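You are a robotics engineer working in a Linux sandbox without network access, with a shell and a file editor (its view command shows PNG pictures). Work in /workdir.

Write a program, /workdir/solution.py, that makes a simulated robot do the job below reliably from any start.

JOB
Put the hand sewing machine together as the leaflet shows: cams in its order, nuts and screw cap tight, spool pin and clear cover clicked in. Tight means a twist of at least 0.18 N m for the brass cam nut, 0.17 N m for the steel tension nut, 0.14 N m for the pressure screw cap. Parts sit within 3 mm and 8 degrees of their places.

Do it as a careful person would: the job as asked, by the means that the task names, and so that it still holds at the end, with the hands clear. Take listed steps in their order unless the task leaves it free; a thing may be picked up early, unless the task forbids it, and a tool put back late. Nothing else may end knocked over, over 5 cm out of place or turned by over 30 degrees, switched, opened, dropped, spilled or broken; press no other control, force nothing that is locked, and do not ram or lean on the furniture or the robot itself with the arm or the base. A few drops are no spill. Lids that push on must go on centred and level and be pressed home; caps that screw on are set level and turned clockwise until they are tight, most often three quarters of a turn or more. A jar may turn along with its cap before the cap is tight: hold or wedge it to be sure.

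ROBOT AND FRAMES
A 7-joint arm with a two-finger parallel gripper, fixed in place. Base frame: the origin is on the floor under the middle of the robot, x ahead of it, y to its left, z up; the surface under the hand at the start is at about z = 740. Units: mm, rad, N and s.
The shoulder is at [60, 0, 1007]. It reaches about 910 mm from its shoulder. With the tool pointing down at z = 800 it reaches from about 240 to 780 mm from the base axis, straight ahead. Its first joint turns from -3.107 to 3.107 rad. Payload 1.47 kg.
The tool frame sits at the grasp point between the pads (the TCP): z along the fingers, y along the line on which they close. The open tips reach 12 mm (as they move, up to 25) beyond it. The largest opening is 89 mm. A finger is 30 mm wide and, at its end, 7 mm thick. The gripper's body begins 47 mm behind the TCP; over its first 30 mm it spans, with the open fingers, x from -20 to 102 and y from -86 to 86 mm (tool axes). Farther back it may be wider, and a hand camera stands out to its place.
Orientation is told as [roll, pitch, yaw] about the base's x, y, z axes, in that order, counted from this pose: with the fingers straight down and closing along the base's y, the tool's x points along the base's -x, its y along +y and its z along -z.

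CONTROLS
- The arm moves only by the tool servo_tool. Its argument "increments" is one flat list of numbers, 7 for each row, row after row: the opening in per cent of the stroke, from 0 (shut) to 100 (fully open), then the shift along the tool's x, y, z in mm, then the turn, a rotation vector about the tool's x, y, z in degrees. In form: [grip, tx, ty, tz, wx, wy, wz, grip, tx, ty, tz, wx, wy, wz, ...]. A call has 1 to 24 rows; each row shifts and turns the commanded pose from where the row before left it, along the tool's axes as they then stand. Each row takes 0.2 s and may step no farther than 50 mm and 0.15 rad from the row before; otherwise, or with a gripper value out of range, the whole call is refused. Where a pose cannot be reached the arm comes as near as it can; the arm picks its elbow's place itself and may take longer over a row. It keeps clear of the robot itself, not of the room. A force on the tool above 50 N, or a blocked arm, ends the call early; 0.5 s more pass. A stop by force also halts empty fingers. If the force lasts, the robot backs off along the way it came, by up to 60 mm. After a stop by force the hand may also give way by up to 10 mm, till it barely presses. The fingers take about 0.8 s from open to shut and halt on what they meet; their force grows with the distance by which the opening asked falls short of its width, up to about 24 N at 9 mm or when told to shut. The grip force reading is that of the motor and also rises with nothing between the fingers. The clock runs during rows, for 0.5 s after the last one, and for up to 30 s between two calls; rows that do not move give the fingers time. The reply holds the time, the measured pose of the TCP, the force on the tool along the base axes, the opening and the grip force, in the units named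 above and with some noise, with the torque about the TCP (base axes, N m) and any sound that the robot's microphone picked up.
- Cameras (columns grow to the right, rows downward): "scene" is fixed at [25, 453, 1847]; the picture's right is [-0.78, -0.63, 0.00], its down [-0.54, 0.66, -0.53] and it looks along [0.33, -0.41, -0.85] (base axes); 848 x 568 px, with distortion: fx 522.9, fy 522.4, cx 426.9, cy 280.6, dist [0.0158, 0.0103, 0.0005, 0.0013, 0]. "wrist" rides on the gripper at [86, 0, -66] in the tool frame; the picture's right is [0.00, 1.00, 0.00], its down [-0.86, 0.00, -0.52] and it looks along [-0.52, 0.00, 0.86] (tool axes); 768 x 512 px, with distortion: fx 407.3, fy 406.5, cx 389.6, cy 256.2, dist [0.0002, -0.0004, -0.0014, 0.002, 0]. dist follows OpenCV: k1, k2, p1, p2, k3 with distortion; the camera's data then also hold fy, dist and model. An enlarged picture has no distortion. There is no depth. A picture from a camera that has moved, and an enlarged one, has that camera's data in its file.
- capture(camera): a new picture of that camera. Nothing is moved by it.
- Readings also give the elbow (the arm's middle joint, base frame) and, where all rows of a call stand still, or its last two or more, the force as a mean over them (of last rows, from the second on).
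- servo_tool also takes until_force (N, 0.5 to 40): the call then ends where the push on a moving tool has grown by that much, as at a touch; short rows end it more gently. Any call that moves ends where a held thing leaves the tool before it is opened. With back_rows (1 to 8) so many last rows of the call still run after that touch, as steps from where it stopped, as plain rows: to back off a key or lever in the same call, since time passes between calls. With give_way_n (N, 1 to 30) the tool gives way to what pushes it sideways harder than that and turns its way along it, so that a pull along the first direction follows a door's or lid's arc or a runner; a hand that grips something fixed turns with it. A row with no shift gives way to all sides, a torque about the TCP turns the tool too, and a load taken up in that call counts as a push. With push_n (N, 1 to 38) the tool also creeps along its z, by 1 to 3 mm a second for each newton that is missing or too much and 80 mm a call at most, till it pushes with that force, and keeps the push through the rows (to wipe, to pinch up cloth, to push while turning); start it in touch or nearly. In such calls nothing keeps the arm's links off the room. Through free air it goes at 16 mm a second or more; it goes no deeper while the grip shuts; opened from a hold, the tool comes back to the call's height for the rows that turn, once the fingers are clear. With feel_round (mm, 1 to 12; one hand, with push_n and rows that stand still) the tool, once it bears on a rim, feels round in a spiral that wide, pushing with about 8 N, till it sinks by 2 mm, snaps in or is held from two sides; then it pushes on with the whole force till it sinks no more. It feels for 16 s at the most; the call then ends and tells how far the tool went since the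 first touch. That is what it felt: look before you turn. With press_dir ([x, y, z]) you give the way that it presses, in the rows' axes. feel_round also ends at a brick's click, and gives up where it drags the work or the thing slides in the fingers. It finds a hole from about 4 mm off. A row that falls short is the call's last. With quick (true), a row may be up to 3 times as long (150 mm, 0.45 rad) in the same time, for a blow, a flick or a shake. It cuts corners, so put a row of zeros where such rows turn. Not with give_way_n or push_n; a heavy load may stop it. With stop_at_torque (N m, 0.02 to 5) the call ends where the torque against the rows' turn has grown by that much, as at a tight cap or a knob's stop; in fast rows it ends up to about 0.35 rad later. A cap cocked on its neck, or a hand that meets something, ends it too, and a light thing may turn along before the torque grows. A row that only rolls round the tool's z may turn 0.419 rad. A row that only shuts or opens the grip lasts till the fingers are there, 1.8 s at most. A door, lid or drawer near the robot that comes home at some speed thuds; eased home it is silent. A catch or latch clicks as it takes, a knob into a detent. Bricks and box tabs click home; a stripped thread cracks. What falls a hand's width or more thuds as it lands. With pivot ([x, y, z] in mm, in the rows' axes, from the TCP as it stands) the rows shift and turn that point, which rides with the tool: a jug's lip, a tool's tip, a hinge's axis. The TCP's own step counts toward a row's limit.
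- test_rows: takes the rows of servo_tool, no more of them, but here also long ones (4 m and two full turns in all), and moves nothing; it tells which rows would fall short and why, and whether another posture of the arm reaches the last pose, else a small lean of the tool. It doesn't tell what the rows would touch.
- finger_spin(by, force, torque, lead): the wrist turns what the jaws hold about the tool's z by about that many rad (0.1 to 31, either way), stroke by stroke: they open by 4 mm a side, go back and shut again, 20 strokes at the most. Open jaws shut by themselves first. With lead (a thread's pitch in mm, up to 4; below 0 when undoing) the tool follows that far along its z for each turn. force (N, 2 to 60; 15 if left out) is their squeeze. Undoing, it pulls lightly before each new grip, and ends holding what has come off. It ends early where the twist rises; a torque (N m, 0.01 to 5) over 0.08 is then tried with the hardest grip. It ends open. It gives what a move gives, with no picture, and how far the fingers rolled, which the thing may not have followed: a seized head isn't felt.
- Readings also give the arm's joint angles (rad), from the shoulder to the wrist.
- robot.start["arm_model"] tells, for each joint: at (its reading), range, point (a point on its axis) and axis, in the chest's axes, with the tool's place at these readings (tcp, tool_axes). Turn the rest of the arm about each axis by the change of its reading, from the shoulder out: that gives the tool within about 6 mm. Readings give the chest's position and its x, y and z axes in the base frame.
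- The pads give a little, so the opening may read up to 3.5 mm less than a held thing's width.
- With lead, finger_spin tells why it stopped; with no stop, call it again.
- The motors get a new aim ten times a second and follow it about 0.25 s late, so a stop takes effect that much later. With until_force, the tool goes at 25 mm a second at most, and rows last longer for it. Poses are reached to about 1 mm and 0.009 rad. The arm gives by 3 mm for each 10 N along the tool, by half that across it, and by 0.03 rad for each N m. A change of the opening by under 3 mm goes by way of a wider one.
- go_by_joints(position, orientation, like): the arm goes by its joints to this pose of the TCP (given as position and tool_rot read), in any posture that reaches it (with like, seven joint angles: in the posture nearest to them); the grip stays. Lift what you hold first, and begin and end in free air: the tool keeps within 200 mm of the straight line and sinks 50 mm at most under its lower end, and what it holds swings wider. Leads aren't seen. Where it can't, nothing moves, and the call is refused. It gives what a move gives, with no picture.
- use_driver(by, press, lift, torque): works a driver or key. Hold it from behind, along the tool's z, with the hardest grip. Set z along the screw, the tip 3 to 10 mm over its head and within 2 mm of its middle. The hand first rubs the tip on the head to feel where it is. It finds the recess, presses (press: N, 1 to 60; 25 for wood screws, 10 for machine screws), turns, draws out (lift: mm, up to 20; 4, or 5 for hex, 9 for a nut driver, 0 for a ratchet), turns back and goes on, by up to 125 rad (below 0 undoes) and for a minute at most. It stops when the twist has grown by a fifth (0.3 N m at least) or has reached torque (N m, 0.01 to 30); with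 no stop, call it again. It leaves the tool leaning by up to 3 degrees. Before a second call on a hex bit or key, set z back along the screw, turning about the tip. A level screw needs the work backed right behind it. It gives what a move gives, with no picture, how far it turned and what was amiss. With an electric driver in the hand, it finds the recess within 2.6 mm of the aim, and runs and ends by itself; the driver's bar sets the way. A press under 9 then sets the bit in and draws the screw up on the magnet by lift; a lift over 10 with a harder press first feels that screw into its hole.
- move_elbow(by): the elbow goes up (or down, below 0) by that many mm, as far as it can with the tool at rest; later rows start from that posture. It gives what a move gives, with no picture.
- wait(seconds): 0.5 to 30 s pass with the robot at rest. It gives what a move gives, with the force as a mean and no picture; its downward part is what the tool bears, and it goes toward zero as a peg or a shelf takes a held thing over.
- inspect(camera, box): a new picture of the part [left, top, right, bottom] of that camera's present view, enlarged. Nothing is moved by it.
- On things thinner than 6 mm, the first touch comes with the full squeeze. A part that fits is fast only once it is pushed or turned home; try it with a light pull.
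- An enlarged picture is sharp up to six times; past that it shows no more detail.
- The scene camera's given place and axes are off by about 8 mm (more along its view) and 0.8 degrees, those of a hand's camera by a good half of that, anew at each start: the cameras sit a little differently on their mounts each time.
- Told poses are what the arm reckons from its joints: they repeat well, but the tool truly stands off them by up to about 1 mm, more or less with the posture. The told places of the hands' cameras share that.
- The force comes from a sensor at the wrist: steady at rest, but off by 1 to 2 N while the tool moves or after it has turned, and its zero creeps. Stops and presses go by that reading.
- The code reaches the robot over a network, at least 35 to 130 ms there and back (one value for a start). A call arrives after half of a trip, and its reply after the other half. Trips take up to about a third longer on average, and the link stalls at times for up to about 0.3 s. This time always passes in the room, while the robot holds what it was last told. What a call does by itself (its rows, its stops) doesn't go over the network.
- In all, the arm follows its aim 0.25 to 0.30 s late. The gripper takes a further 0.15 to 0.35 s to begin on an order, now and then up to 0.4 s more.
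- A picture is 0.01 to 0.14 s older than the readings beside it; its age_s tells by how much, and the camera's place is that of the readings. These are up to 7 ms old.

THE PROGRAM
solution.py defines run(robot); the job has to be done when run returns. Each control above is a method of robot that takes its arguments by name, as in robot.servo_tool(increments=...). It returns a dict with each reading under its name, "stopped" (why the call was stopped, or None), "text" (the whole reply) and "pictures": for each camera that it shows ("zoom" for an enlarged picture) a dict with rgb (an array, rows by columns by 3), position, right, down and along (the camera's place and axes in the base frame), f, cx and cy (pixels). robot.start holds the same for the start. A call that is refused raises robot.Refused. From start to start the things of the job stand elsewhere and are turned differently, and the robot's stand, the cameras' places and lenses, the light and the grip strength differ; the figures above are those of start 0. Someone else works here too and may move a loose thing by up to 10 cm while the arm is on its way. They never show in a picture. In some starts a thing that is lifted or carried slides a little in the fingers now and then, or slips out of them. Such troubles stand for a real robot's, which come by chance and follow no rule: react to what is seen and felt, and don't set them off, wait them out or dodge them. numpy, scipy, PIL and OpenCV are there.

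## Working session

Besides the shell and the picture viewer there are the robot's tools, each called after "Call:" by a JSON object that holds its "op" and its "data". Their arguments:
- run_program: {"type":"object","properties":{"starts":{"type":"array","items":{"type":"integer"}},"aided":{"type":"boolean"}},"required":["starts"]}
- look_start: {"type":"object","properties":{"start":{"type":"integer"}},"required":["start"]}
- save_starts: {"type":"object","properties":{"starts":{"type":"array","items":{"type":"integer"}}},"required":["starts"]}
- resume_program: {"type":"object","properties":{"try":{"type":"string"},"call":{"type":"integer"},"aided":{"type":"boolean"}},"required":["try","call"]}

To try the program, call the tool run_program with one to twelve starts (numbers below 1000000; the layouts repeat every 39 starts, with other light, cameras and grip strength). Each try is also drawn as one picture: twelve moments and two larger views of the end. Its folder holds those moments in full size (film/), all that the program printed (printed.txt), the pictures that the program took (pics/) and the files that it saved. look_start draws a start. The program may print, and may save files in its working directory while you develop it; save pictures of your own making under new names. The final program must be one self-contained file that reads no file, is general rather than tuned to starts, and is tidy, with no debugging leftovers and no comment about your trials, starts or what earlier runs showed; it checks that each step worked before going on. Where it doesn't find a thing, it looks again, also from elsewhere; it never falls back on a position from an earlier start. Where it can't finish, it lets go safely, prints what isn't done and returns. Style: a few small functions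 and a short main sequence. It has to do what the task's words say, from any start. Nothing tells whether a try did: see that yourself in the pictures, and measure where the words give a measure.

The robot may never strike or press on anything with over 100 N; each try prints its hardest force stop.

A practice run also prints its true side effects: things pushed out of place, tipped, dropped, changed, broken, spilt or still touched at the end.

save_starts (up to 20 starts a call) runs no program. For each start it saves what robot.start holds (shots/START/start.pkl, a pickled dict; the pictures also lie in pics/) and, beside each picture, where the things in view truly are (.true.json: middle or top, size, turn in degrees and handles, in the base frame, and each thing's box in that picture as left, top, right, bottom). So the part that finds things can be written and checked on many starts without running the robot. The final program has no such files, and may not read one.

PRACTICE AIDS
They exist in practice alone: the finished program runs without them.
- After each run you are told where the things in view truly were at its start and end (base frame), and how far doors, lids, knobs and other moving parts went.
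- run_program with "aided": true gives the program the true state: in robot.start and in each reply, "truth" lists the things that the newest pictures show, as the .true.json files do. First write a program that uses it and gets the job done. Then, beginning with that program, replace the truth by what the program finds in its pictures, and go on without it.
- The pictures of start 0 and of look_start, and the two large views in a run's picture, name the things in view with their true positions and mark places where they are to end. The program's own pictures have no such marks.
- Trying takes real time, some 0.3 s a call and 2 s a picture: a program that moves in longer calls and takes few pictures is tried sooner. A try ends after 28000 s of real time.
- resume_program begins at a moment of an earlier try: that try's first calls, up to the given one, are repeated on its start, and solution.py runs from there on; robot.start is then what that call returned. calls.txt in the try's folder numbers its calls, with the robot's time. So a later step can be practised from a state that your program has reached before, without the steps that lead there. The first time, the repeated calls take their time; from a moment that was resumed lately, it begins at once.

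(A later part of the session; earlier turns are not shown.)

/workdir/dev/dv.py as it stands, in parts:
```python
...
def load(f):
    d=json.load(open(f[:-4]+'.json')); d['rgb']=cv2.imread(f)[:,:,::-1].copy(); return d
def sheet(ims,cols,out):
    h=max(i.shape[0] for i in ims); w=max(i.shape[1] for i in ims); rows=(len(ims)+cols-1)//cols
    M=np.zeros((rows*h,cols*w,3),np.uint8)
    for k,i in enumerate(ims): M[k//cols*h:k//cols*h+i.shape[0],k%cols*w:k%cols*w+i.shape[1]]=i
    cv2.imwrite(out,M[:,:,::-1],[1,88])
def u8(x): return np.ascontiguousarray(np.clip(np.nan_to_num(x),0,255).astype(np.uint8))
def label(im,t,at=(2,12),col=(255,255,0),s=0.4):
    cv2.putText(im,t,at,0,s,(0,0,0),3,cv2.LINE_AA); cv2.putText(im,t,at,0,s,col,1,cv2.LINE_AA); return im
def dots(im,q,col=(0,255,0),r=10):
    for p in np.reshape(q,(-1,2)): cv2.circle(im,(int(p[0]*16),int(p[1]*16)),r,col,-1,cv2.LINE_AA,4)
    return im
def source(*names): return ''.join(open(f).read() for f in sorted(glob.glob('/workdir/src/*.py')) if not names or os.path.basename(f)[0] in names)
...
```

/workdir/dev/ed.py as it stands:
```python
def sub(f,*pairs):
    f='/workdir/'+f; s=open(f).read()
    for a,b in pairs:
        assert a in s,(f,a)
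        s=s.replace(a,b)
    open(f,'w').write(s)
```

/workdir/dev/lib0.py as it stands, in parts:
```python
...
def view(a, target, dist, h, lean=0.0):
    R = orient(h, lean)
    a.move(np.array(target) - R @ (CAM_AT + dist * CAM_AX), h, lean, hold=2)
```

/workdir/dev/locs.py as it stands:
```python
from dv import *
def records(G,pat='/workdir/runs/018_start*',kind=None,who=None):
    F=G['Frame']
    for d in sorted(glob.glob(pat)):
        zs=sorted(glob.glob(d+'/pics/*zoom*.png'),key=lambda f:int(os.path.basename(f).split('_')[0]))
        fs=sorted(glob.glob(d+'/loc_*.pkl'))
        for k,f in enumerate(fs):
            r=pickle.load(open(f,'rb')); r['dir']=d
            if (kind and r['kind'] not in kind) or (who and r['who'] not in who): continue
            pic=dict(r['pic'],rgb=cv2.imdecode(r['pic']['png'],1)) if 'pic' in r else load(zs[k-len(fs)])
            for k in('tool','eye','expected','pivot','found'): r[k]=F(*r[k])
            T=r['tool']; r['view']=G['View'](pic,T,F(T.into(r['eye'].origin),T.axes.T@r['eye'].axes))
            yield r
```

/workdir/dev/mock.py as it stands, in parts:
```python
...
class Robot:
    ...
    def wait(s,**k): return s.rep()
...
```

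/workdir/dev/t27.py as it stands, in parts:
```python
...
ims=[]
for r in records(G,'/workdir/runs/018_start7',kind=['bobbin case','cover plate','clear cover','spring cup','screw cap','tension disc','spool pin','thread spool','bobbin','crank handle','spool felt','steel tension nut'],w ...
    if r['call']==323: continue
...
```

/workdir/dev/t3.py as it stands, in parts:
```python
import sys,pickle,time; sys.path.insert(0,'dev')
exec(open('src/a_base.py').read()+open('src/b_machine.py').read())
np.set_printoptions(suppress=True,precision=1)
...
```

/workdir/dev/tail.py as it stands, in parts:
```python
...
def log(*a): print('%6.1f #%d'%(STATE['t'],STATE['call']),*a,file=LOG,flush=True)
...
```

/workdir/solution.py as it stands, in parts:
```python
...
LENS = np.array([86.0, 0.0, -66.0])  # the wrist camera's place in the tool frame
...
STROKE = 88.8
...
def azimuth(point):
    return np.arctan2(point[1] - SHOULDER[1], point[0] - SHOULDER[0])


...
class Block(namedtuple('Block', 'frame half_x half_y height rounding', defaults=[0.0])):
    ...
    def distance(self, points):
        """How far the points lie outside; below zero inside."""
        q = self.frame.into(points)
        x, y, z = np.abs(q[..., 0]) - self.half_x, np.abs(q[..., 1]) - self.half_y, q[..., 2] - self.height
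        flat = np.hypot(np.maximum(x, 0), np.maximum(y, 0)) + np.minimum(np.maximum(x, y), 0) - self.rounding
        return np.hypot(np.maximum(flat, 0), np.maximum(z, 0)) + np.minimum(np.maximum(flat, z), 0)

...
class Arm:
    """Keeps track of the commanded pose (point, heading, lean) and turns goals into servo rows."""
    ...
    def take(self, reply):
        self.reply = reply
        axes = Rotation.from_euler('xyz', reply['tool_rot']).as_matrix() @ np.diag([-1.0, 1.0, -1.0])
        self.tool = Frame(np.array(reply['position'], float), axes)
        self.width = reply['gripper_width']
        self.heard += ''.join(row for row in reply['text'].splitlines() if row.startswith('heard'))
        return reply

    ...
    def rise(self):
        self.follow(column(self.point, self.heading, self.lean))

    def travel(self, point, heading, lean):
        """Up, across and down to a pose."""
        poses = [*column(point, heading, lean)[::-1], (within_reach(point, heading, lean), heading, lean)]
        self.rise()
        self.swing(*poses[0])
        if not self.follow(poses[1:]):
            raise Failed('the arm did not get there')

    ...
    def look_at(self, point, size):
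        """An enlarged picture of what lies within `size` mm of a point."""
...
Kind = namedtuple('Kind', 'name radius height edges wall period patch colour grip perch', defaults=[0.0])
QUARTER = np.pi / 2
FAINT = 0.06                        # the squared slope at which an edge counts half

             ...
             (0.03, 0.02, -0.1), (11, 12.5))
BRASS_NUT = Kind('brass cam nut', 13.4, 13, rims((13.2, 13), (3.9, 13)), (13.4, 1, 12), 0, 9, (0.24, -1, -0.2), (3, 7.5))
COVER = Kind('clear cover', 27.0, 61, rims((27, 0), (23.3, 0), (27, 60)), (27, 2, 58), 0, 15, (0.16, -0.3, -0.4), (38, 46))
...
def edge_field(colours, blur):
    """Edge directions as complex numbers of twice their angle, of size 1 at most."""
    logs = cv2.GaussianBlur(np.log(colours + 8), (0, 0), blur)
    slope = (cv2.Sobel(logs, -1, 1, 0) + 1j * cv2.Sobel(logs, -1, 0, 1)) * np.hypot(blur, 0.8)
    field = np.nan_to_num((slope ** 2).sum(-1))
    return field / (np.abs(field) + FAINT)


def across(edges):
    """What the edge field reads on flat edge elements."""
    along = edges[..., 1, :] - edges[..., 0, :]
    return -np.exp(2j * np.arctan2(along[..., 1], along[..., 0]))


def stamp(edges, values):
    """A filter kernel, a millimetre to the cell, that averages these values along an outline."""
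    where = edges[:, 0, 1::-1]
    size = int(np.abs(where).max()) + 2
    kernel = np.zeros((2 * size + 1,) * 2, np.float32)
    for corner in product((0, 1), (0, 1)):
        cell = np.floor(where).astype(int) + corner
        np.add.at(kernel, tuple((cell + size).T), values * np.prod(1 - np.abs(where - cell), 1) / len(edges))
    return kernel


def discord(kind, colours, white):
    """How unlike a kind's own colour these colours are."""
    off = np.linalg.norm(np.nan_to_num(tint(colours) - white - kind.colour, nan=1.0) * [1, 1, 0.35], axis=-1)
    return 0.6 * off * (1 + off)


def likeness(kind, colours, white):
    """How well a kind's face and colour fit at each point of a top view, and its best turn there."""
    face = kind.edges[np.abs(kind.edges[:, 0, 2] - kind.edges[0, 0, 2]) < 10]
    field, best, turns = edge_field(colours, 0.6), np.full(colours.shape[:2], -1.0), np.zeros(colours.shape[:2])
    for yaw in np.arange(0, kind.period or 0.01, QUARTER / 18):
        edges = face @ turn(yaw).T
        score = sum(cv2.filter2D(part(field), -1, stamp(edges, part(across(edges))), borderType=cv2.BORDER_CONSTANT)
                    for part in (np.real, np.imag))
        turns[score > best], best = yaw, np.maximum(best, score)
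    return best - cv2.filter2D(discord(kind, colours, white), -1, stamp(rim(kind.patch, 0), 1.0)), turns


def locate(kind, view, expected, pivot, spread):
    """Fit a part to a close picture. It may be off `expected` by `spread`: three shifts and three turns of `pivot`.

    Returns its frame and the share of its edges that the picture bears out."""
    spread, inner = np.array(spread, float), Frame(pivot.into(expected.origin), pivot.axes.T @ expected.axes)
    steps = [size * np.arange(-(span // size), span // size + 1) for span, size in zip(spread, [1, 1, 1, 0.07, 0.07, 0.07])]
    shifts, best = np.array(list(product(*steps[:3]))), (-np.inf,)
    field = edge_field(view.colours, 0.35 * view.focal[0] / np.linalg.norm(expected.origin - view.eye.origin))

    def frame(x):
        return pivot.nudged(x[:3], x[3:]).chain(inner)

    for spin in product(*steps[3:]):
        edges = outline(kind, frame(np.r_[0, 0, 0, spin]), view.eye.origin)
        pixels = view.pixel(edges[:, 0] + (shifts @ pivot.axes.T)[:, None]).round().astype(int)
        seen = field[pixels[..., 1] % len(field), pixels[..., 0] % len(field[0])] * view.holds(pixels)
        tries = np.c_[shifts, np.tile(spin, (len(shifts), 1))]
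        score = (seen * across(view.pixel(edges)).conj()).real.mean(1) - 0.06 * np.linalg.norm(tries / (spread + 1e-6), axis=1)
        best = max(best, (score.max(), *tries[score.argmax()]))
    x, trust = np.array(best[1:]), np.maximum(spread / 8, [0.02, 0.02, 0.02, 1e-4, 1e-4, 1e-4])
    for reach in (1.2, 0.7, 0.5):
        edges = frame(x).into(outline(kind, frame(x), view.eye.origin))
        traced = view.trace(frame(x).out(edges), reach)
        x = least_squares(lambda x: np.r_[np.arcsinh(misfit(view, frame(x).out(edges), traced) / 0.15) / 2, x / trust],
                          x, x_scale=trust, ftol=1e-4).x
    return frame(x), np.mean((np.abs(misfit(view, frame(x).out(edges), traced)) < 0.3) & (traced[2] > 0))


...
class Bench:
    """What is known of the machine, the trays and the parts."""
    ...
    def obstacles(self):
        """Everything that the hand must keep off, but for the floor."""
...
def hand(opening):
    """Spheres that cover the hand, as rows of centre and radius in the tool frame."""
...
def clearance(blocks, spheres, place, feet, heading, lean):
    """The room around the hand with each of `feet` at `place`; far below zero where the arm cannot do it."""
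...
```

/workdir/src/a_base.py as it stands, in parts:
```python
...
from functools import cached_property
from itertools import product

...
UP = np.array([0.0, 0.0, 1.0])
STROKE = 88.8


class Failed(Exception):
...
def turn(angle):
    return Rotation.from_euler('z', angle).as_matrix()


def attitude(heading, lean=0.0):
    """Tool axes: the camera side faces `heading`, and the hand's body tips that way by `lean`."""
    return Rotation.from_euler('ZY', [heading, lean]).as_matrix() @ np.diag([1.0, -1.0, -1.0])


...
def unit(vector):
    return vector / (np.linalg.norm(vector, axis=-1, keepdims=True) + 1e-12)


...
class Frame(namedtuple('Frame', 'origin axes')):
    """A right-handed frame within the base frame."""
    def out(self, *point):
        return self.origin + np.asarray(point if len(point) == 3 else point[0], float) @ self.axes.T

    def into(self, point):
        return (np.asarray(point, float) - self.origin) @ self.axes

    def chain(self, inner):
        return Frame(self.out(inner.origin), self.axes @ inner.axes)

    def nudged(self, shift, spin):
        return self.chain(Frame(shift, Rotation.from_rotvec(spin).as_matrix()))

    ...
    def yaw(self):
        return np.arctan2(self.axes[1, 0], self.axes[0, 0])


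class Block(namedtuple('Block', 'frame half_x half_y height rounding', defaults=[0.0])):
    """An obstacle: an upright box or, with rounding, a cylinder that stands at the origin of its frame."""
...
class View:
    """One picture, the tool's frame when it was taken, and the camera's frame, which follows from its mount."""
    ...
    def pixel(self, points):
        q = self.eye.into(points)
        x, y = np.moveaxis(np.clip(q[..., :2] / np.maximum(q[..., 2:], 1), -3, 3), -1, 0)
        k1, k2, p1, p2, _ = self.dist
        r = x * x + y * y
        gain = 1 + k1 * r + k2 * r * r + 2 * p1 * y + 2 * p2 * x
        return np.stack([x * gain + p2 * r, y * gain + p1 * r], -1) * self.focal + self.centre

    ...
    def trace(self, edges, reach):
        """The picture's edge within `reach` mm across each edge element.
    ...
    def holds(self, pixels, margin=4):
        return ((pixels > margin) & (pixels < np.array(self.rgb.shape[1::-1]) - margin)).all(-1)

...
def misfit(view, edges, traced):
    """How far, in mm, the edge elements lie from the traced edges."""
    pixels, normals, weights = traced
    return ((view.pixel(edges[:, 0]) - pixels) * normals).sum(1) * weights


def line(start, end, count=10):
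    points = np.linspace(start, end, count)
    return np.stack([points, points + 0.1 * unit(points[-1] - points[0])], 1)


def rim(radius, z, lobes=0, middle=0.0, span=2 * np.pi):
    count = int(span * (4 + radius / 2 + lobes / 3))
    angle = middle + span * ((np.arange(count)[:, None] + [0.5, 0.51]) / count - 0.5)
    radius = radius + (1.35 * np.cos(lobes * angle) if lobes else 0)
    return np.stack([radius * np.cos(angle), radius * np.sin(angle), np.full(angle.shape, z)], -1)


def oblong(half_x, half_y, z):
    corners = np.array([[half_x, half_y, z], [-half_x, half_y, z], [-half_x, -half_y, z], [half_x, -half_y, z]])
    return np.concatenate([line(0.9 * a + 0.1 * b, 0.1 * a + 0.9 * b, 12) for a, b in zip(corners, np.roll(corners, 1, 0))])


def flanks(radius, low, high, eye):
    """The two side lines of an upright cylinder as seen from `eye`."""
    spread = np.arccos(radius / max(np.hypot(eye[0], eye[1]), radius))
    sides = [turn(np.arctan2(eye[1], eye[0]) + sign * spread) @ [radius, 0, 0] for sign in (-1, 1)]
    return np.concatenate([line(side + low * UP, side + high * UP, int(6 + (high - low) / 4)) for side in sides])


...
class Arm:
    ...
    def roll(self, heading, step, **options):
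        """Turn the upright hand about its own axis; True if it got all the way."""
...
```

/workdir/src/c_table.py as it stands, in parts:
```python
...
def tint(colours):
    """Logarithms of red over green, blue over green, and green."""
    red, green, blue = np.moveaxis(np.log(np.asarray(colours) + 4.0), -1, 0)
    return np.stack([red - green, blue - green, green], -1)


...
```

```bash
cd /workdir && mkdir -p old && cp -r src old/src_018 && cat > src/d_parts.py <<'E'


# ---------------------------------------------------------------- the parts

QUARTER = np.pi / 2
STANDING, LYING, INVERTED = 0.0, QUARTER, np.pi
FAINT = 0.06                        # the squared slope at which an edge counts half


class Kind:
    """The shape and look of a part. Its frame has the origin at the middle of its foot and z along its axis.

    section  its cross-section as radius, height, radius, height, ...
    grip     the lowest and highest level for the fingertips
    colour   its tint against the table, seen from above at the radius and level `patch`
    edges    its edges, where they are not the circles of the section; `period` is the turn that leaves it alike
    rests    the ways it may lie, the usual one first; `perch` is the height of the stand that it is laid out on
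    face     what shows best from above, where that is not its top"""

    def __init__(self, name, section, grip, colour, patch, rests=(STANDING, LYING), edges=None, period=0.0, perch=0.0,
                 face=None, width=None):
        self.name, self.grip, self.colour, self.patch, self.rests = name, grip, colour, patch, rests
        self.section, self.period, self.perch = np.reshape(section, (-1, 2)).astype(float), period, perch
        self.radius, self.height = self.section.max(0)
        self.width = width or 2 * self.radius
        sides = unit(np.roll(self.section, -1, 0) - self.section)
        creases = self.section[((sides * np.roll(sides, 1, 0)).sum(1) < 0.93) & (self.section[:, 0] > 0)]
        self.edges = rims(*creases) if edges is None else np.concatenate(edges)
        cells = cv2.fillPoly(np.zeros((360, 120), np.uint8), [np.int32(self.section * 4 + [0.5, 4.5])], 1)
        self.solid = cv2.erode(cells, np.ones((3, 3))) * ('clear' not in name)
        self.face = self.edges[self.edges[:, 0, 2] == self.edges[:, 0, 2].max()] if face is None else face

    def outline(self, frame, eye):
        """The edges that show from `eye` when the part is at `frame`."""
        eye, edges = frame.into(eye), [self.edges]
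        for (r0, z0), (r1, z1) in pairwise(self.section):
            grazing = (r0 + (r1 - r0) / (z1 - z0) * (eye[2] - z0)) / (np.hypot(*eye[:2]) + 1e-6) if z1 > z0 + 3 else 1
            if abs(grazing) < 1 and not (self.period and r0 > 15):
                sides = [turn(np.arctan2(eye[1], eye[0]) + sign * np.arccos(grazing)) for sign in (-1, 1)]
                edges += [line(side @ [r0, 0, z0], side @ [r1, 0, z1], int((z1 - z0) / 1.5)) for side in sides]
        edges = np.concatenate(edges)
        x, y, z = (edges[:, :1] + unit(eye - edges[:, :1]) * np.geomspace(0.7, 70, 24)[:, None]).T
        hidden = self.solid[np.clip(z * 4 + 4.5, 0, 359).astype(int), np.minimum(np.hypot(x, y) * 4 + 0.5, 119).astype(int)]
        return frame.out(edges[~hidden.any(0)])

    def middle(self, frame):
        return frame.out(0, 0, self.height / 2)

    def resting(self, place, yaw, rest):
        """The part's frame when it lies that way with its middle over a place."""
        axes = attitude(yaw, rest) * [1, -1, -1]
        return Frame(place + UP * (self.radius if rest == LYING else self.height / 2) - axes[:, 2] * self.height / 2, axes)

    def bulk(self, frame):
        """The obstacles that the part makes."""
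        middle = Frame(self.middle(frame), turn(frame.yaw))
        if not frame.upright:
            return [Block(middle, self.height / 2, self.radius, self.radius)]
        slab = [Block(frame, self.radius, self.radius, 6)] * (self.width < 2 * self.radius)
        return [Block(middle, 0, 0, self.height / 2, self.width / 2), *slab]


def rims(*circles):
    return np.concatenate([rim(radius, z) for radius, z in circles])


def cam(name, lobes, colour):
    edges = [rim(19.7, 8, lobes), rim(19.7, 0, lobes), oblong(5.27, 8)]
    return Kind(name + ' cam', [5, 0, 21, 0, 21, 8, 5, 8], (1.5, 4), colour, (13, 8), edges=edges, period=QUARTER)


ANY_WAY = (STANDING, LYING, INVERTED)
CAMS = [cam('blue', 12, (-0.34, 0.65, -0.86)), cam('green', 24, (-0.69, -0.38, -0.42)), cam('red', 16, (1.09, 0, -1.2)),
        cam('white', 8, (0.03, 0, 0.21)), cam('yellow', 4, (0.25, -1.12, -0.07))]
CASE = Kind('bobbin case', [0, 0, 16.6, 0, 16.6, 15, 12.5, 15, 10.9, 13.5, 10.9, 2, 0, 2], (8.5, 10), (0, 0.04, -0.8),
            (14.7, 15), ANY_WAY)
BOBBIN = Kind('bobbin', [3.2, 0, 10.35, 0, 9.7, 1.3, 9.7, 9.7, 10.35, 11, 3.2, 11], (5.5, 7), (0.03, 0, -0.2), (7, 11))
PLATE = Kind('cover plate', [0, 0, 25, 0, 25, 6, 6, 6, 6, 17, 5.2, 18, 0, 18], (11, 12.5), (0.03, 0.02, -0.1), (16, 6),
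             [STANDING], [oblong(25.1, 6), oblong(25.1, 0), rims((6, 6), (5.2, 18))], QUARTER, width=12,
             face=np.r_[oblong(25.1, 6), rim(6, 6)])
BRASS_NUT = Kind('brass cam nut', [3.9, 0, 13.3, 0, 13.3, 13, 3.9, 13], (3, 7.5), (0.24, -1, -0.2), (9, 13))
COVER = Kind('clear cover', [23.3, 0, 27, 0, 27, 58, 24.5, 61, 0, 61], (38, 46), (0.16, -0.3, -0.4), (15, 0), ANY_WAY,
             face=rims((27, 0), (23.3, 0)))
DISC = Kind('tension disc', [4, 0, 14, 0, 14, 2, 4.2, 4.5], (-2, 0.5), (0.03, 0, -0.2), (9, 3), [STANDING], perch=7,
            face=rims((14, 2), (4.2, 4.5)))
CUP = Kind('spring cup', [10, 0, 11.7, 0, 11.7, 8, 10.7, 12, 8, 16, 4.4, 16, 4.4, 13, 10, 8], (3, 7), (0.04, 0, -1.3), (8, 16),
           ANY_WAY, face=rims((8, 16), (4.4, 16), (11.7, 11)))
CAP = Kind('screw cap', [4, 0, 9, 0, 9, 7, 12.2, 9, 12.2, 22, 10.5, 24, 0, 24], (10, 16), (0.07, -0.1, 0.17), (7, 24), ANY_WAY,
           face=rims((12, 22), (10.5, 24)))
STEEL_NUT = Kind('steel tension nut', [3.9, 0, 11.8, 0, 11.8, 13, 3.9, 13], (3, 7.5), (0.03, 0, -0.1), (8, 13))
PIN = Kind('spool pin', [0, 0, 2.5, 0, 2.5, 14.4, 4, 14.4, 4, 77, 2.5, 80, 0, 80], (30, 62), (0.35, -0.41, -0.72), (10, 15),
           face=oblong(13.5, 15))
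FELT = Kind('spool felt', [4.5, 0, 16.7, 0, 16.7, 5, 4.5, 5], (-2, 1), (1.15, 0, -1.4), (11, 5), perch=7)
SPOOL = Kind('thread spool', [4.6, 0, 15, 0, 15, 2.5, 14, 3.5, 14, 52.5, 15, 53.5, 15, 56, 4.6, 56], (26, 44), (0.03, 0, 0.2),
             (10, 56))
HANDLE = Kind('crank handle', [4.3, 0, 8.7, 0, 10.5, 9, 11.2, 19, 11.2, 31, 10.5, 41, 8.7, 50, 4.3, 50], (22, 25),
              (0.45, -0.59, -0.74), (6, 11.5), (LYING, STANDING))
KINDS = [*CAMS, CASE, BOBBIN, PLATE, BRASS_NUT, COVER, DISC, DISC, CUP, CAP, STEEL_NUT, PIN, FELT, SPOOL, HANDLE]


def edge_field(colours, blur):
    """Edge directions as complex numbers of twice their angle, of size 1 at most."""
    logs = cv2.GaussianBlur(np.log(colours + 8), (0, 0), blur)
    slope = (cv2.Sobel(logs, -1, 1, 0) + 1j * cv2.Sobel(logs, -1, 0, 1)) * np.hypot(blur, 0.8)
    field = np.nan_to_num((slope ** 2).sum(-1))
    return field / (np.abs(field) + FAINT)


def across(edges):
    """What the edge field reads on flat edge elements."""
    along = edges[..., 1, :] - edges[..., 0, :]
    return -np.exp(2j * np.arctan2(along[..., 1], along[..., 0]))


def stamp(edges, values):
    """A filter kernel, a millimetre to the cell, that averages these values along an outline."""
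    where = edges[:, 0, 1::-1]
    size = int(np.abs(where).max()) + 2
    kernel = np.zeros((2 * size + 1,) * 2, np.float32)
    for corner in product((0, 1), (0, 1)):
        cell = np.floor(where).astype(int) + corner
        np.add.at(kernel, tuple((cell + size).T), values * np.prod(1 - np.abs(where - cell), 1) / len(edges))
    return kernel


def discord(kind, colours, white):
    """How unlike a kind's own colour these colours are."""
    off = np.linalg.norm(np.nan_to_num(tint(colours) - white - kind.colour, nan=1.0) * [1, 1, 0.35], axis=-1)
    return 0.6 * off * (1 + off)


def likeness(kind, colours, white):
    """How well a kind's face and colour fit at each point of a top view, and its best turn there."""
    face, period = kind.face, QUARTER if kind is PIN else kind.period
    if kind is HANDLE:
        face, period = kind.outline(kind.resting(0, 0, LYING), 400 * UP), np.pi
    field, best, turns = edge_field(colours, 0.6), np.full(colours.shape[:2], -1.0), np.zeros(colours.shape[:2])
    for yaw in np.arange(0, period or 0.01, QUARTER / 18):
        edges = face @ turn(yaw).T
        score = sum(cv2.filter2D(part(field), -1, stamp(edges, part(across(edges))), borderType=cv2.BORDER_CONSTANT)
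                    for part in (np.real, np.imag))
        turns[score > best], best = yaw, np.maximum(best, score)
    return best - cv2.filter2D(discord(kind, colours, white), -1, stamp(rim(kind.patch[0], 0), 1.0)), turns


def locate(kind, view, expected, pivot, spread):
    """Fit a part to a close picture. It may be off `expected` by `spread`: three shifts and three turns of `pivot`.

    Returns its frame and the share of its edges that the picture bears out."""
    spread, inner = np.array(spread, float), pivot.relate(expected)
    steps = [size * np.arange(-(span // size), span // size + 1) for span, size in zip(spread, [1, 1, 1, 0.07, 0.07, 0.07])]
    shifts, best = np.array(list(product(*steps[:3]))), (-np.inf,)
    field = edge_field(view.colours, 0.35 * view.focal[0] / np.linalg.norm(expected.origin - view.eye.origin))

    def frame(x):
        return pivot.nudged(x[:3], x[3:]).chain(inner)

    for spin in product(*steps[3:]):
        edges = kind.outline(frame(np.r_[0, 0, 0, spin]), view.eye.origin)
        pixels = view.pixel(edges[:, 0] + (shifts @ pivot.axes.T)[:, None]).round().astype(int)
        seen = field[pixels[..., 1] % len(field), pixels[..., 0] % len(field[0])] * view.holds(pixels)
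        tries = np.c_[shifts, np.tile(spin, (len(shifts), 1))]
        score = (seen * across(view.pixel(edges)).conj()).real.mean(1) - 0.06 * np.linalg.norm(tries / (spread + 1e-6), axis=1)
        best = max(best, (score.max(), *tries[score.argmax()]))
    x, trust = np.array(best[1:]), np.maximum(spread / 8, [0.02, 0.02, 0.02, 1e-4, 1e-4, 1e-4])
    for reach in (1.2, 0.7, 0.5):
        edges = frame(x).into(kind.outline(frame(x), view.eye.origin))
        traced = view.trace(frame(x).out(edges), reach)
        x = least_squares(lambda x: np.r_[np.arcsinh(misfit(view, frame(x).out(edges), traced) / 0.15) / 2, x / trust],
                          x, x_scale=trust, ftol=1e-4).x
    return frame(x), np.mean((np.abs(misfit(view, frame(x).out(edges), traced)) < 0.3) & (traced[2] > 0))
E
cd dev && python3 - <<'E'
from ed import sub
import re
sub('src/a_base.py',
("from itertools import product","from itertools import pairwise, product"),
("""    return Rotation.from_euler('z', angle).as_matrix()
""","""    cos, sin = np.cos(angle), np.sin(angle)
    return np.array([[cos, -sin, 0], [sin, cos, 0], [0, 0, 1]])
"""),
("""    return Rotation.from_euler('ZY', [heading, lean]).as_matrix() @ np.diag([1.0, -1.0, -1.0])
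""","""    cos, sin = np.cos(lean), np.sin(lean)
    return turn(heading) @ [[cos, 0, -sin], [0, -1, 0], [-sin, 0, -cos]]
"""),
("""    def nudged(self""","""    def relate(self, other):
        return Frame(self.into(other.origin), self.axes.T @ other.axes)

    def nudged(self"""),
("""        return np.arctan2(self.axes[1, 0], self.axes[0, 0])
""","""        along = self.axes[:, 0 if self.upright else 2]
        return np.arctan2(along[1], along[0])

    @property
    def upright(self):
        return abs(self.axes[2, 2]) > 0.7
"""),
("""def rim(radius, z, lobes=0, middle=0.0, span=2 * np.pi):
    count = int(span * (4 + radius / 2 + lobes / 3))
    angle = middle + span * ((np.arange(count)[:, None] + [0.5, 0.51]) / count - 0.5)
""","""def rim(radius, z, lobes=0):
    count = int(20 + 3.3 * radius + 2 * lobes)
    angle = 2 * np.pi * (np.arange(count)[:, None] + [0.5, 0.51]) / count
"""),
("""def oblong(half_x, half_y, z):
    corners = np.array([[half_x, half_y, z], [-half_x, half_y, z], [-half_x, -half_y, z], [half_x, -half_y, z]])
    return np.concatenate([line(0.9 * a + 0.1 * b, 0.1 * a + 0.9 * b, 12) for a, b in zip(corners, np.roll(corners, 1, 0))])


def flanks(radius, low, high, eye):
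    \"\"\"The two side lines of an upright cylinder as seen from `eye`.\"\"\"
    spread = np.arccos(radius / max(np.hypot(eye[0], eye[1]), radius))
    sides = [turn(np.arctan2(eye[1], eye[0]) + sign * spread) @ [radius, 0, 0] for sign in (-1, 1)]
    return np.concatenate([line(side + low * UP, side + high * UP, int(6 + (high - low) / 4)) for side in sides])
""","""def square(half, z):
    side = line([half, -0.85 * half, z], [half, 0.85 * half, z], int(8 + 0.7 * half))
    return np.concatenate([side @ turn(k * QUARTER) for k in range(4)])
"""),
("STROKE = 88.8\n","STROKE = 88.8\nQUARTER = np.pi / 2\n"))
s=open('/workdir/src/d_parts.py').read().replace('oblong(','square(').replace("QUARTER = np.pi / 2\n",""); open('/workdir/src/d_parts.py','w').write(s)
E
cat > t28.py <<'E'
# refine the sections from recorded views
from locs import *
G={}; exec(source('a','b','c','d'),G); globals().update({k:v for k,v in G.items() if k not in('load','sheet')})
K={k.name:k for k in KINDS}
ims=[]
for r in records(G,'/workdir/runs/018_start7',who=[sys.argv[1]]):
    k=K[r['kind']]
    if k in CAMS[1:] or r['call'] in(323,315,329,521): continue
    v=r['view']; ex=r['expected']; pv=r['pivot']; sp=np.array(r['spread'],float)
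    if k is HANDLE: ex=Frame(ex.out(-25,0,11.5),ex.axes@attitude(0,LYING)*[1,-1,-1])
    fr,sup=locate(k,v,ex,pv,sp)
    tt=[t for t in r['truth']]; tr=''
    if tt: t=min(tt,key=lambda t:np.linalg.norm(fr.origin-t['centre'])); tr=(np.array(t['centre'])-k.middle(fr))@pv.axes
    print(r['call'],k.name,'%.2f -> %.2f'%(r['sup'],sup),(fr.origin-ex.origin)@pv.axes,np.degrees(Rotation.from_matrix(fr.axes@ex.axes.T).as_rotvec()@pv.axes),tr)
    im=u8((v.rgb/255)**0.65*255); e=k.outline(fr,v.eye.origin); q=v.pixel(e[:,0]); tr=v.trace(e,0.5); ok=(np.abs(misfit(v,e,tr))<.3)&(tr[2]>0)
    c=(q.min(0)+q.max(0))/2; h=(q.max(0)-q.min(0)).max()/2+12; s=200/h
    im=cv2.warpAffine(im,np.array([[s,0,200-s*c[0]],[0,s,200-s*c[1]]]),(400,400),flags=cv2.INTER_CUBIC); q=(q-c)*s+200
    dots(im,q[ok],(0,255,0),14); dots(im,q[~ok],(255,0,0),14); ims.append(label(im,k.name))
sheet(ims,4,'/tmp/m.jpg')
E
export OMP_NUM_THREADS=1; python3 t28.py feel_hold
```

```text
54 bobbin case 0.68 -> 0.60 [-0.92  0.01 -0.33] [-0.    0.34 -0.  ] [ 1.64 -0.07  0.25]
72 bobbin 0.89 -> 0.77 [-0.64 -0.02  0.13] [0.  0.6 0. ] [ 0.87 -0.08  0.39]
90 cover plate 0.52 -> 0.54 [-4.76 -0.04  0.31] [-0.   -0.25  0.05] [-0.1  -0.16 -0.37]
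112 blue cam 0.84 -> 0.83 [-0.33 -0.01 -0.32] [-0.   -0.41  0.07] [ 1.14  0.26 -0.15]
203 brass cam nut 0.87 -> 0.64 [-0.3  -0.02 -0.32] [ 0.   -1.26  0.  ] [ 0.22 -0.1  -0.95]
284 clear cover 0.45 -> 0.45 [0.01 0.14 0.31] [-0.    0.29  0.  ] [ 0.02  0.39 -0.29]
304 tension disc 0.53 -> 0.70 [-0.26 -0.05 -0.54] [-0.   -1.82  0.  ] [1.99 0.65 0.72]
342 spring cup 0.75 -> 0.96 [ 0.73 -0.1   0.78] [-0.   -0.28  0.  ] [-0.69 -0.17 -1.54]
360 screw cap 0.75 -> 0.72 [-2.36  0.02 -2.  ] [-0.    1.38  0.  ] 
411 steel tension nut 0.84 -> 0.59 [-0.66 -0.02 -0.95] [ 0.   -0.92 -0.  ] 
490 spool pin 0.56 -> 0.37 [-2.27  0.17  0.5 ] [-0.    1.06  0.  ] 
511 spool felt 0.61 -> 0.67 [-0.73 -0.03 -0.07] [ 0.    0.27 -0.  ] [0.39 0.73 0.8 ]
565 thread spool 0.60 -> 0.55 [-2.06  0.01  0.8 ] [-0.    4.99  0.  ] [-0.34  0.33 -1.43]
585 crank handle 0.82 -> 0.64 [ 1.17 -0.09  1.25] [-0.   -0.19  0.11] [-0.51 -0.02 -1.57]
```

View /tmp/m.jpg

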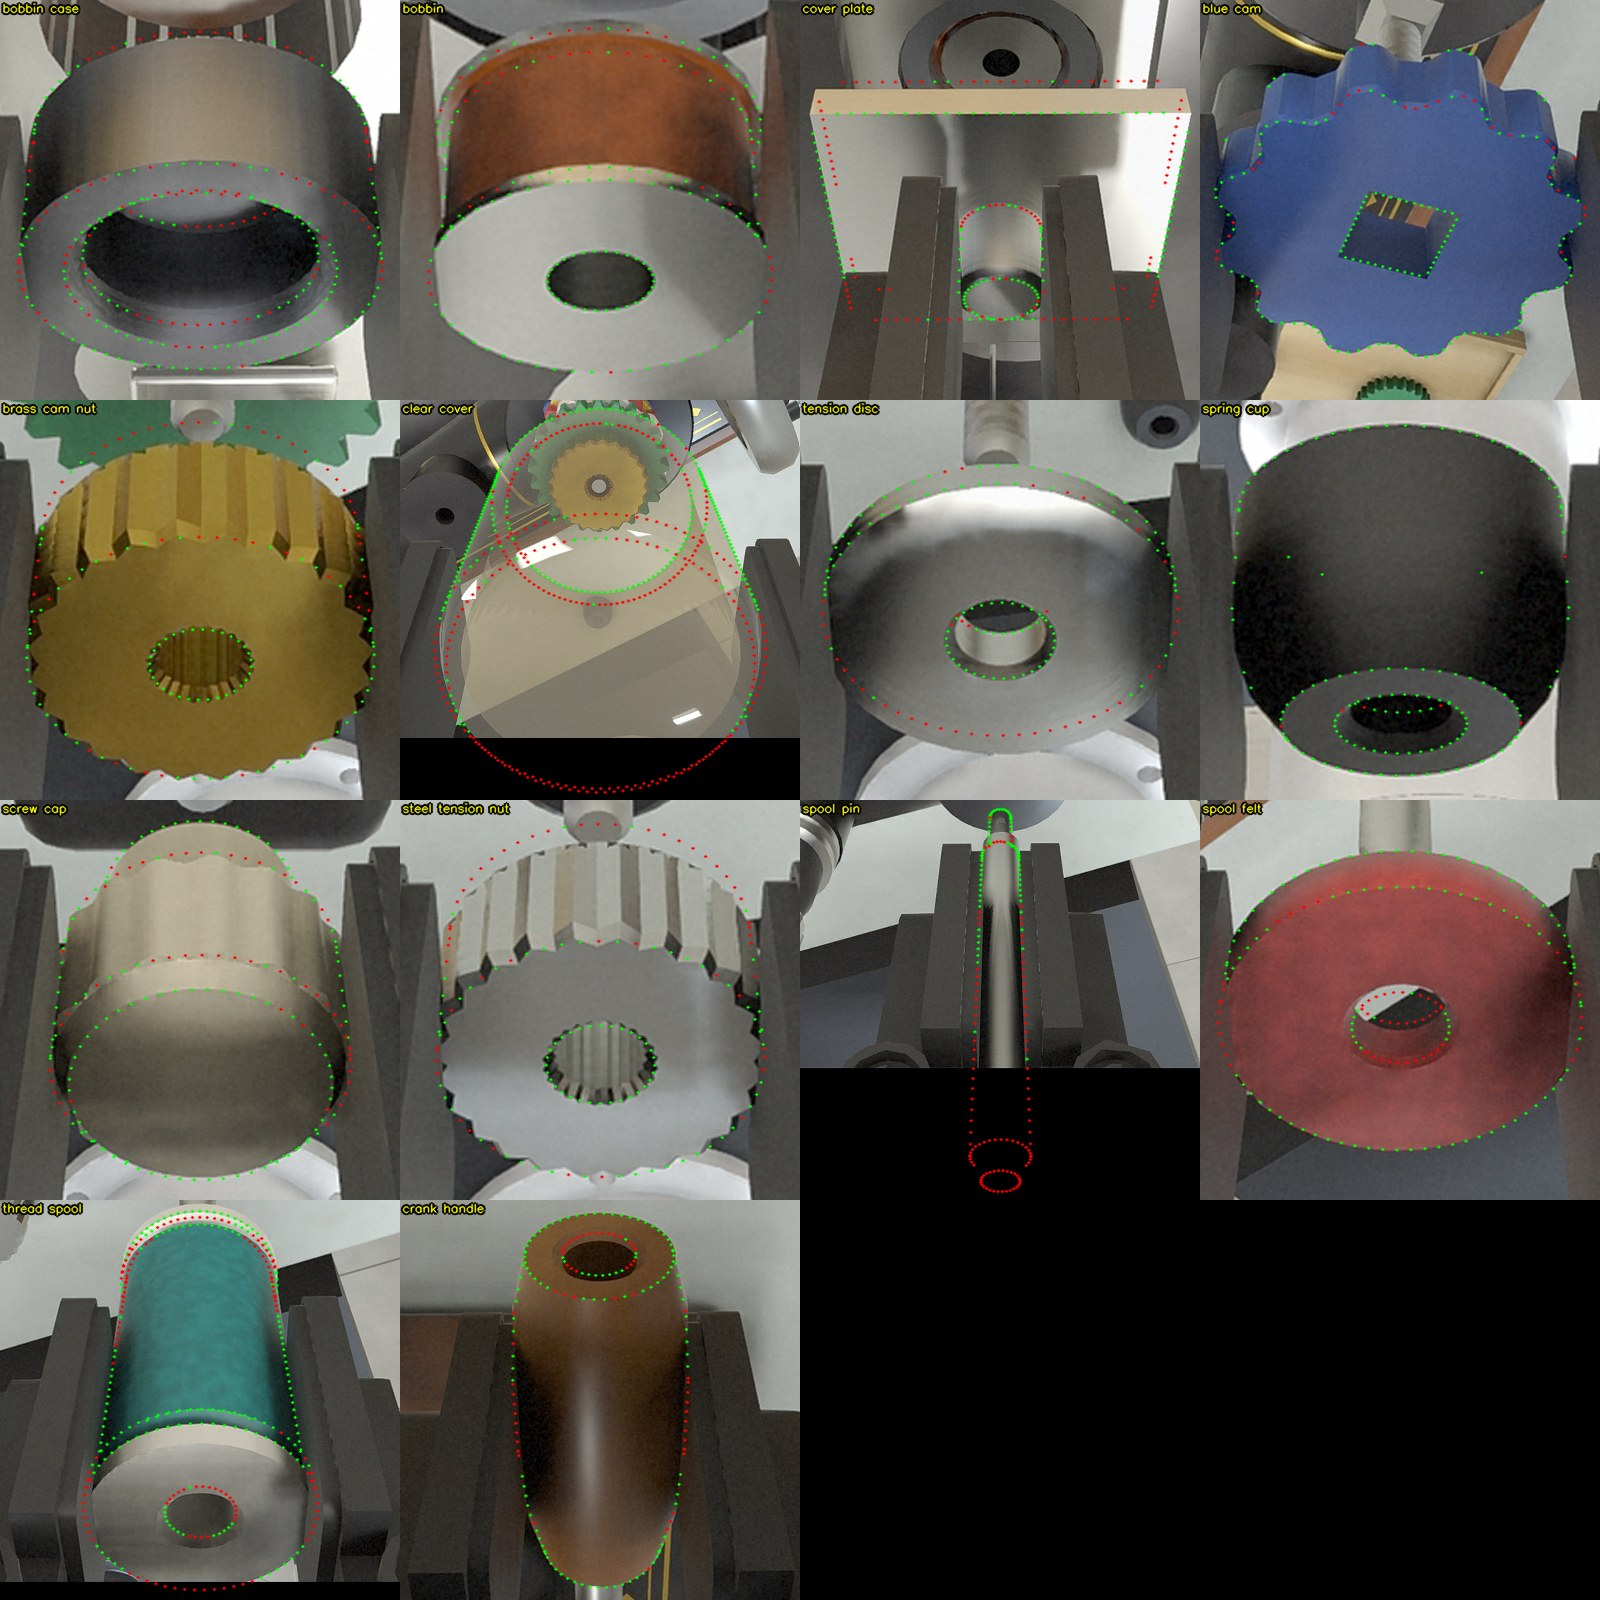

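```bash
cd /workdir && cat > dev/x_side.py <<'E'

import pickle
def run(robot):
    bench=Bench(Arm(robot)); arm=bench.arm; out=[]
    truth={}
    for t in robot.start.get('truth',[]): truth.setdefault(t['name'],t)
    seen=set()
    for part in bench.loose:
        k=part.kind
        if k.name in seen or k in CAMS[1:] or not part.frame: continue
        seen.add(k.name); c=part.frame.origin+k.height/2*UP
        for el,dist,n in((0.27,370,2),(0.8,250,1),(1.25,250,1)):
            opts=[]
            for h in azimuth(c)+np.arange(-2.4,2.41,0.2):
                eye=c+dist*(turn(h)@[np.cos(el),0,np.sin(el)]); lean=min(0.55,QUARTER-el-0.54-0.1)
                p=eye-attitude(h,lean)@LENS
                room=clearance(bench.obstacles(),hand(STROKE),p,np.zeros((1,3)),h,lean)[0]
                ray=np.linspace(c,eye,40)[3:]; free=min(b.distance(ray).min() for b in bench.obstacles() if np.linalg.norm((b.frame.origin-c)[:2])>3)
                if room>15 and free>2: opts.append((min(free,15)-abs(h-azimuth(c)),h,lean,p))
            opts.sort(key=lambda o:-o[0]); used=[]
            for _,h,lean,p in opts:
                if len(used)>=n or any(abs(h-u)<0.9 for u in used): continue
                used.append(h)
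                try: arm.travel(p,h,lean)
                except Failed: continue
                arm.take(robot.wait(seconds=0.5)); v=arm.look_at(c,8+max(k.radius,k.height/2,25*(k in(PLATE,HANDLE))))
                out.append(dict(kind=k.name,el=el,frame=tuple(part.frame),tool=tuple(v.tool),eye=tuple(v.eye),pic=dict(png=cv2.imencode('.png',v.rgb)[1],f=v.focal[0],cx=v.centre[0],cy=v.centre[1])))
        pickle.dump(out,open('side.pkl','wb'))
    arm.rise()
E
cat old/src_018/*.py dev/x_side.py > solution.py
```

```text
(no output)
```

Call:
{"op": "run_program", "data": {"starts": [7,5], "aided": true}}

```text
start 7: the program ran to its end; ended at 546 s after 323 calls; force stops 0; side effects: none; picture: runs/019_start7/film.png
truly, at the start (base frame, mm): bobbin case middle [612.0, 130.0, 747.0], turned -122.0 degrees; orange bobbin middle [304.0, 347.0, 746.0], turned -137.0 degrees; bobbin cover plate middle [469.0, 198.0, 758.0], turned -90.0 degrees; blue stitch cam middle [370.0, 301.0, 753.0], turned 69.0 degrees; yellow stitch cam middle [533.0, 282.0, 753.0], turned -90.0 degrees; red stitch cam middle [418.0, 372.0, 744.0], turned -76.0 degrees; white stitch cam middle [385.0, 207.0, 753.0], turned 52.0 degrees; green stitch cam middle [292.0, 218.0, 753.0], turned -13.0 degrees; tension disc middle [277.0, -398.0, 758.0], turned -90.0 degrees; tension disc middle [341.0, -398.0, 758.0], turned -90.0 degrees; spring cup middle [241.0, -72.0, 748.0], turned 38.0 degrees; red spool felt middle [405.0, -398.0, 758.0], turned -90.0 degrees; teal thread spool middle [469.0, -482.0, 777.0], turned -90.0 degrees; wooden crank handle middle [277.0, -482.0, 761.0], turned 90.0 degrees; brass cam nut middle [487.0, -424.0, 755.0], turned 80.0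 degrees; clear cam cover middle [489.0, -594.0, 770.0], turned 95.0 degrees
truly, at the end (base frame, mm): tension disc middle [277.0, -398.0, 758.0], turned -90.0 degrees; tension disc middle [341.0, -398.0, 758.0], turned -90.0 degrees; spring cup middle [241.0, -72.0, 748.0], turned 38.0 degrees; red spool felt middle [405.0, -398.0, 758.0], turned -90.0 degrees; teal thread spool middle [469.0, -482.0, 777.0], turned -90.0 degrees; wooden crank handle middle [277.0, -482.0, 761.0], turned 90.0 degrees; brass cam nut middle [487.0, -424.0, 755.0], turned 80.0 degrees; clear cam cover middle [489.0, -594.0, 770.0], turned 95.0 degrees; steel tension nut middle [548.0, -438.0, 755.0], turned 176.0 degrees; spool pin middle [533.0, -482.0, 790.0], turned -90.0 degrees; tension board middle [405.0, -440.0, 751.0], turned -90.0 degrees

start 5: the program ran to its end; ended at 489 s after 310 calls; force stops 0; side effects: none; picture: runs/019_start5/film.png
truly, at the start (base frame, mm): bobbin case middle [264.0, 395.0, 747.0], turned 27.0 degrees; orange bobbin middle [276.0, 323.0, 746.0], turned 17.0 degrees; bobbin cover plate middle [526.0, 362.0, 758.0], turned -78.0 degrees; blue stitch cam middle [382.0, 343.0, 753.0], turned 53.0 degrees; yellow stitch cam middle [387.0, 434.0, 753.0], turned -174.0 degrees; red stitch cam middle [310.0, 499.0, 744.0], turned -170.0 degrees; white stitch cam middle [627.0, 214.0, 744.0], turned -14.0 degrees; green stitch cam middle [281.0, 262.0, 744.0], turned -111.0 degrees; tension disc middle [327.0, -248.0, 758.0], turned -90.0 degrees; tension disc middle [391.0, -248.0, 758.0], turned -90.0 degrees; spring cup middle [447.0, 350.0, 757.0], turned 107.0 degrees; red spool felt middle [455.0, -248.0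, 758.0], turned -90.0 degrees; teal thread spool middle [539.0, -307.0, 777.0], turned 173.0 degrees; wooden crank handle middle [327.0, -332.0, 761.0], turned 90.0 degrees; brass cam nut middle [303.0, 67.0, 747.0], turned 148.0 degrees; clear cam cover middle [455.0, -332.0, 779.0], turned -90.0 degrees
truly, at the end (base frame, mm): bobbin case middle [264.0, 395.0, 747.0], turned 27.0 degrees; orange bobbin middle [276.0, 323.0, 746.0], turned 17.0 degrees; bobbin cover plate middle [526.0, 362.0, 758.0], turned -78.0 degrees; blue stitch cam middle [382.0, 343.0, 753.0], turned 53.0 degrees; yellow stitch cam middle [387.0, 434.0, 753.0], turned -174.0 degrees; red stitch cam middle [310.0, 499.0, 744.0], turned -170.0 degrees; white stitch cam middle [627.0, 214.0, 744.0], turned -14.0 degrees; green stitch cam middle [281.0, 262.0, 744.0], turned -111.0 degrees; tension disc middle [327.0, -248.0, 758.0], turned -90.0 degrees; tension disc middle [391.0, -248.0, 758.0], turned -90.0 degrees; spring cup middle [447.0, 350.0, 757.0], turned 107.0 degrees; red spool felt middle [455.0, -248.0, 758.0], turned -90.0 degrees; teal thread spool middle [539.0, -307.0, 777.0], turned 173.0 degrees; wooden crank handle middle [327.0, -332.0, 761.0], turned 90.0 degrees; brass cam nut middle [303.0, 67.0, 747.0], turned 148.0 degrees; clear cam cover middle [455.0, -332.0, 779.0], turned -90.0 degrees
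```

```bash
cd /workdir/dev && cat > t29.py <<'E'
from locs import *
G={}; exec(source('a','b','c','d'),G); globals().update({k:v for k,v in G.items() if k not in('load','sheet')})
K={k.name:k for k in KINDS}
def sides():
  for d in('019_start7','019_start5'):
    for r in pickle.load(open('/workdir/runs/'+d+'/side.pkl','rb')):
        T=Frame(*r['tool']); r['view']=View(dict(r['pic'],rgb=cv2.imdecode(r['pic']['png'],1)),T,T.relate(Frame(*r['eye']))); r['frame']=Frame(*r['frame']); r['dir']=d
        if r['kind']==HANDLE.name: r['frame']=Frame(r['frame'].out(-25,0,11.5),r['frame'].axes@attitude(0,LYING)*[1,-1,-1])
        yield r
if __name__=='__main__':
  ims=[]; seen={}
  for r in sides():
    k=K[r['kind']]; v=r['view']
    if r['el']>0.3 or k in CAMS: continue
    seen[k.name]=seen.get(k.name,0)+1
    if seen[k.name]!=int(sys.argv[1]): continue
    fr,sup=locate(k,v,r['frame'],Frame(k.middle(r['frame']),np.eye(3)),(2,2,0,0,0,0.1*bool(k.period or k is HANDLE)))
    im=u8((v.rgb/255)**0.65*255); e=k.outline(fr,v.eye.origin); q=v.pixel(e[:,0])
    c=(q.min(0)+q.max(0))/2; h=(q.max(0)-q.min(0)).max()/2+20; s=220/h
    im=cv2.warpAffine(im,np.array([[s,0,220-s*c[0]],[0,s,220-s*c[1]]]),(440,440),flags=cv2.INTER_CUBIC); q=(q-c)*s+220
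    dots(im,q,(255,0,0),12); ims.append(label(im,'%s %.1f px/mm'%(k.name,s*v.focal[0]/v.eye.into(k.middle(fr))[2])))
  sheet(ims,4,'/tmp/m.jpg')
E
python3 t29.py 1
```

```text
(no output)
```

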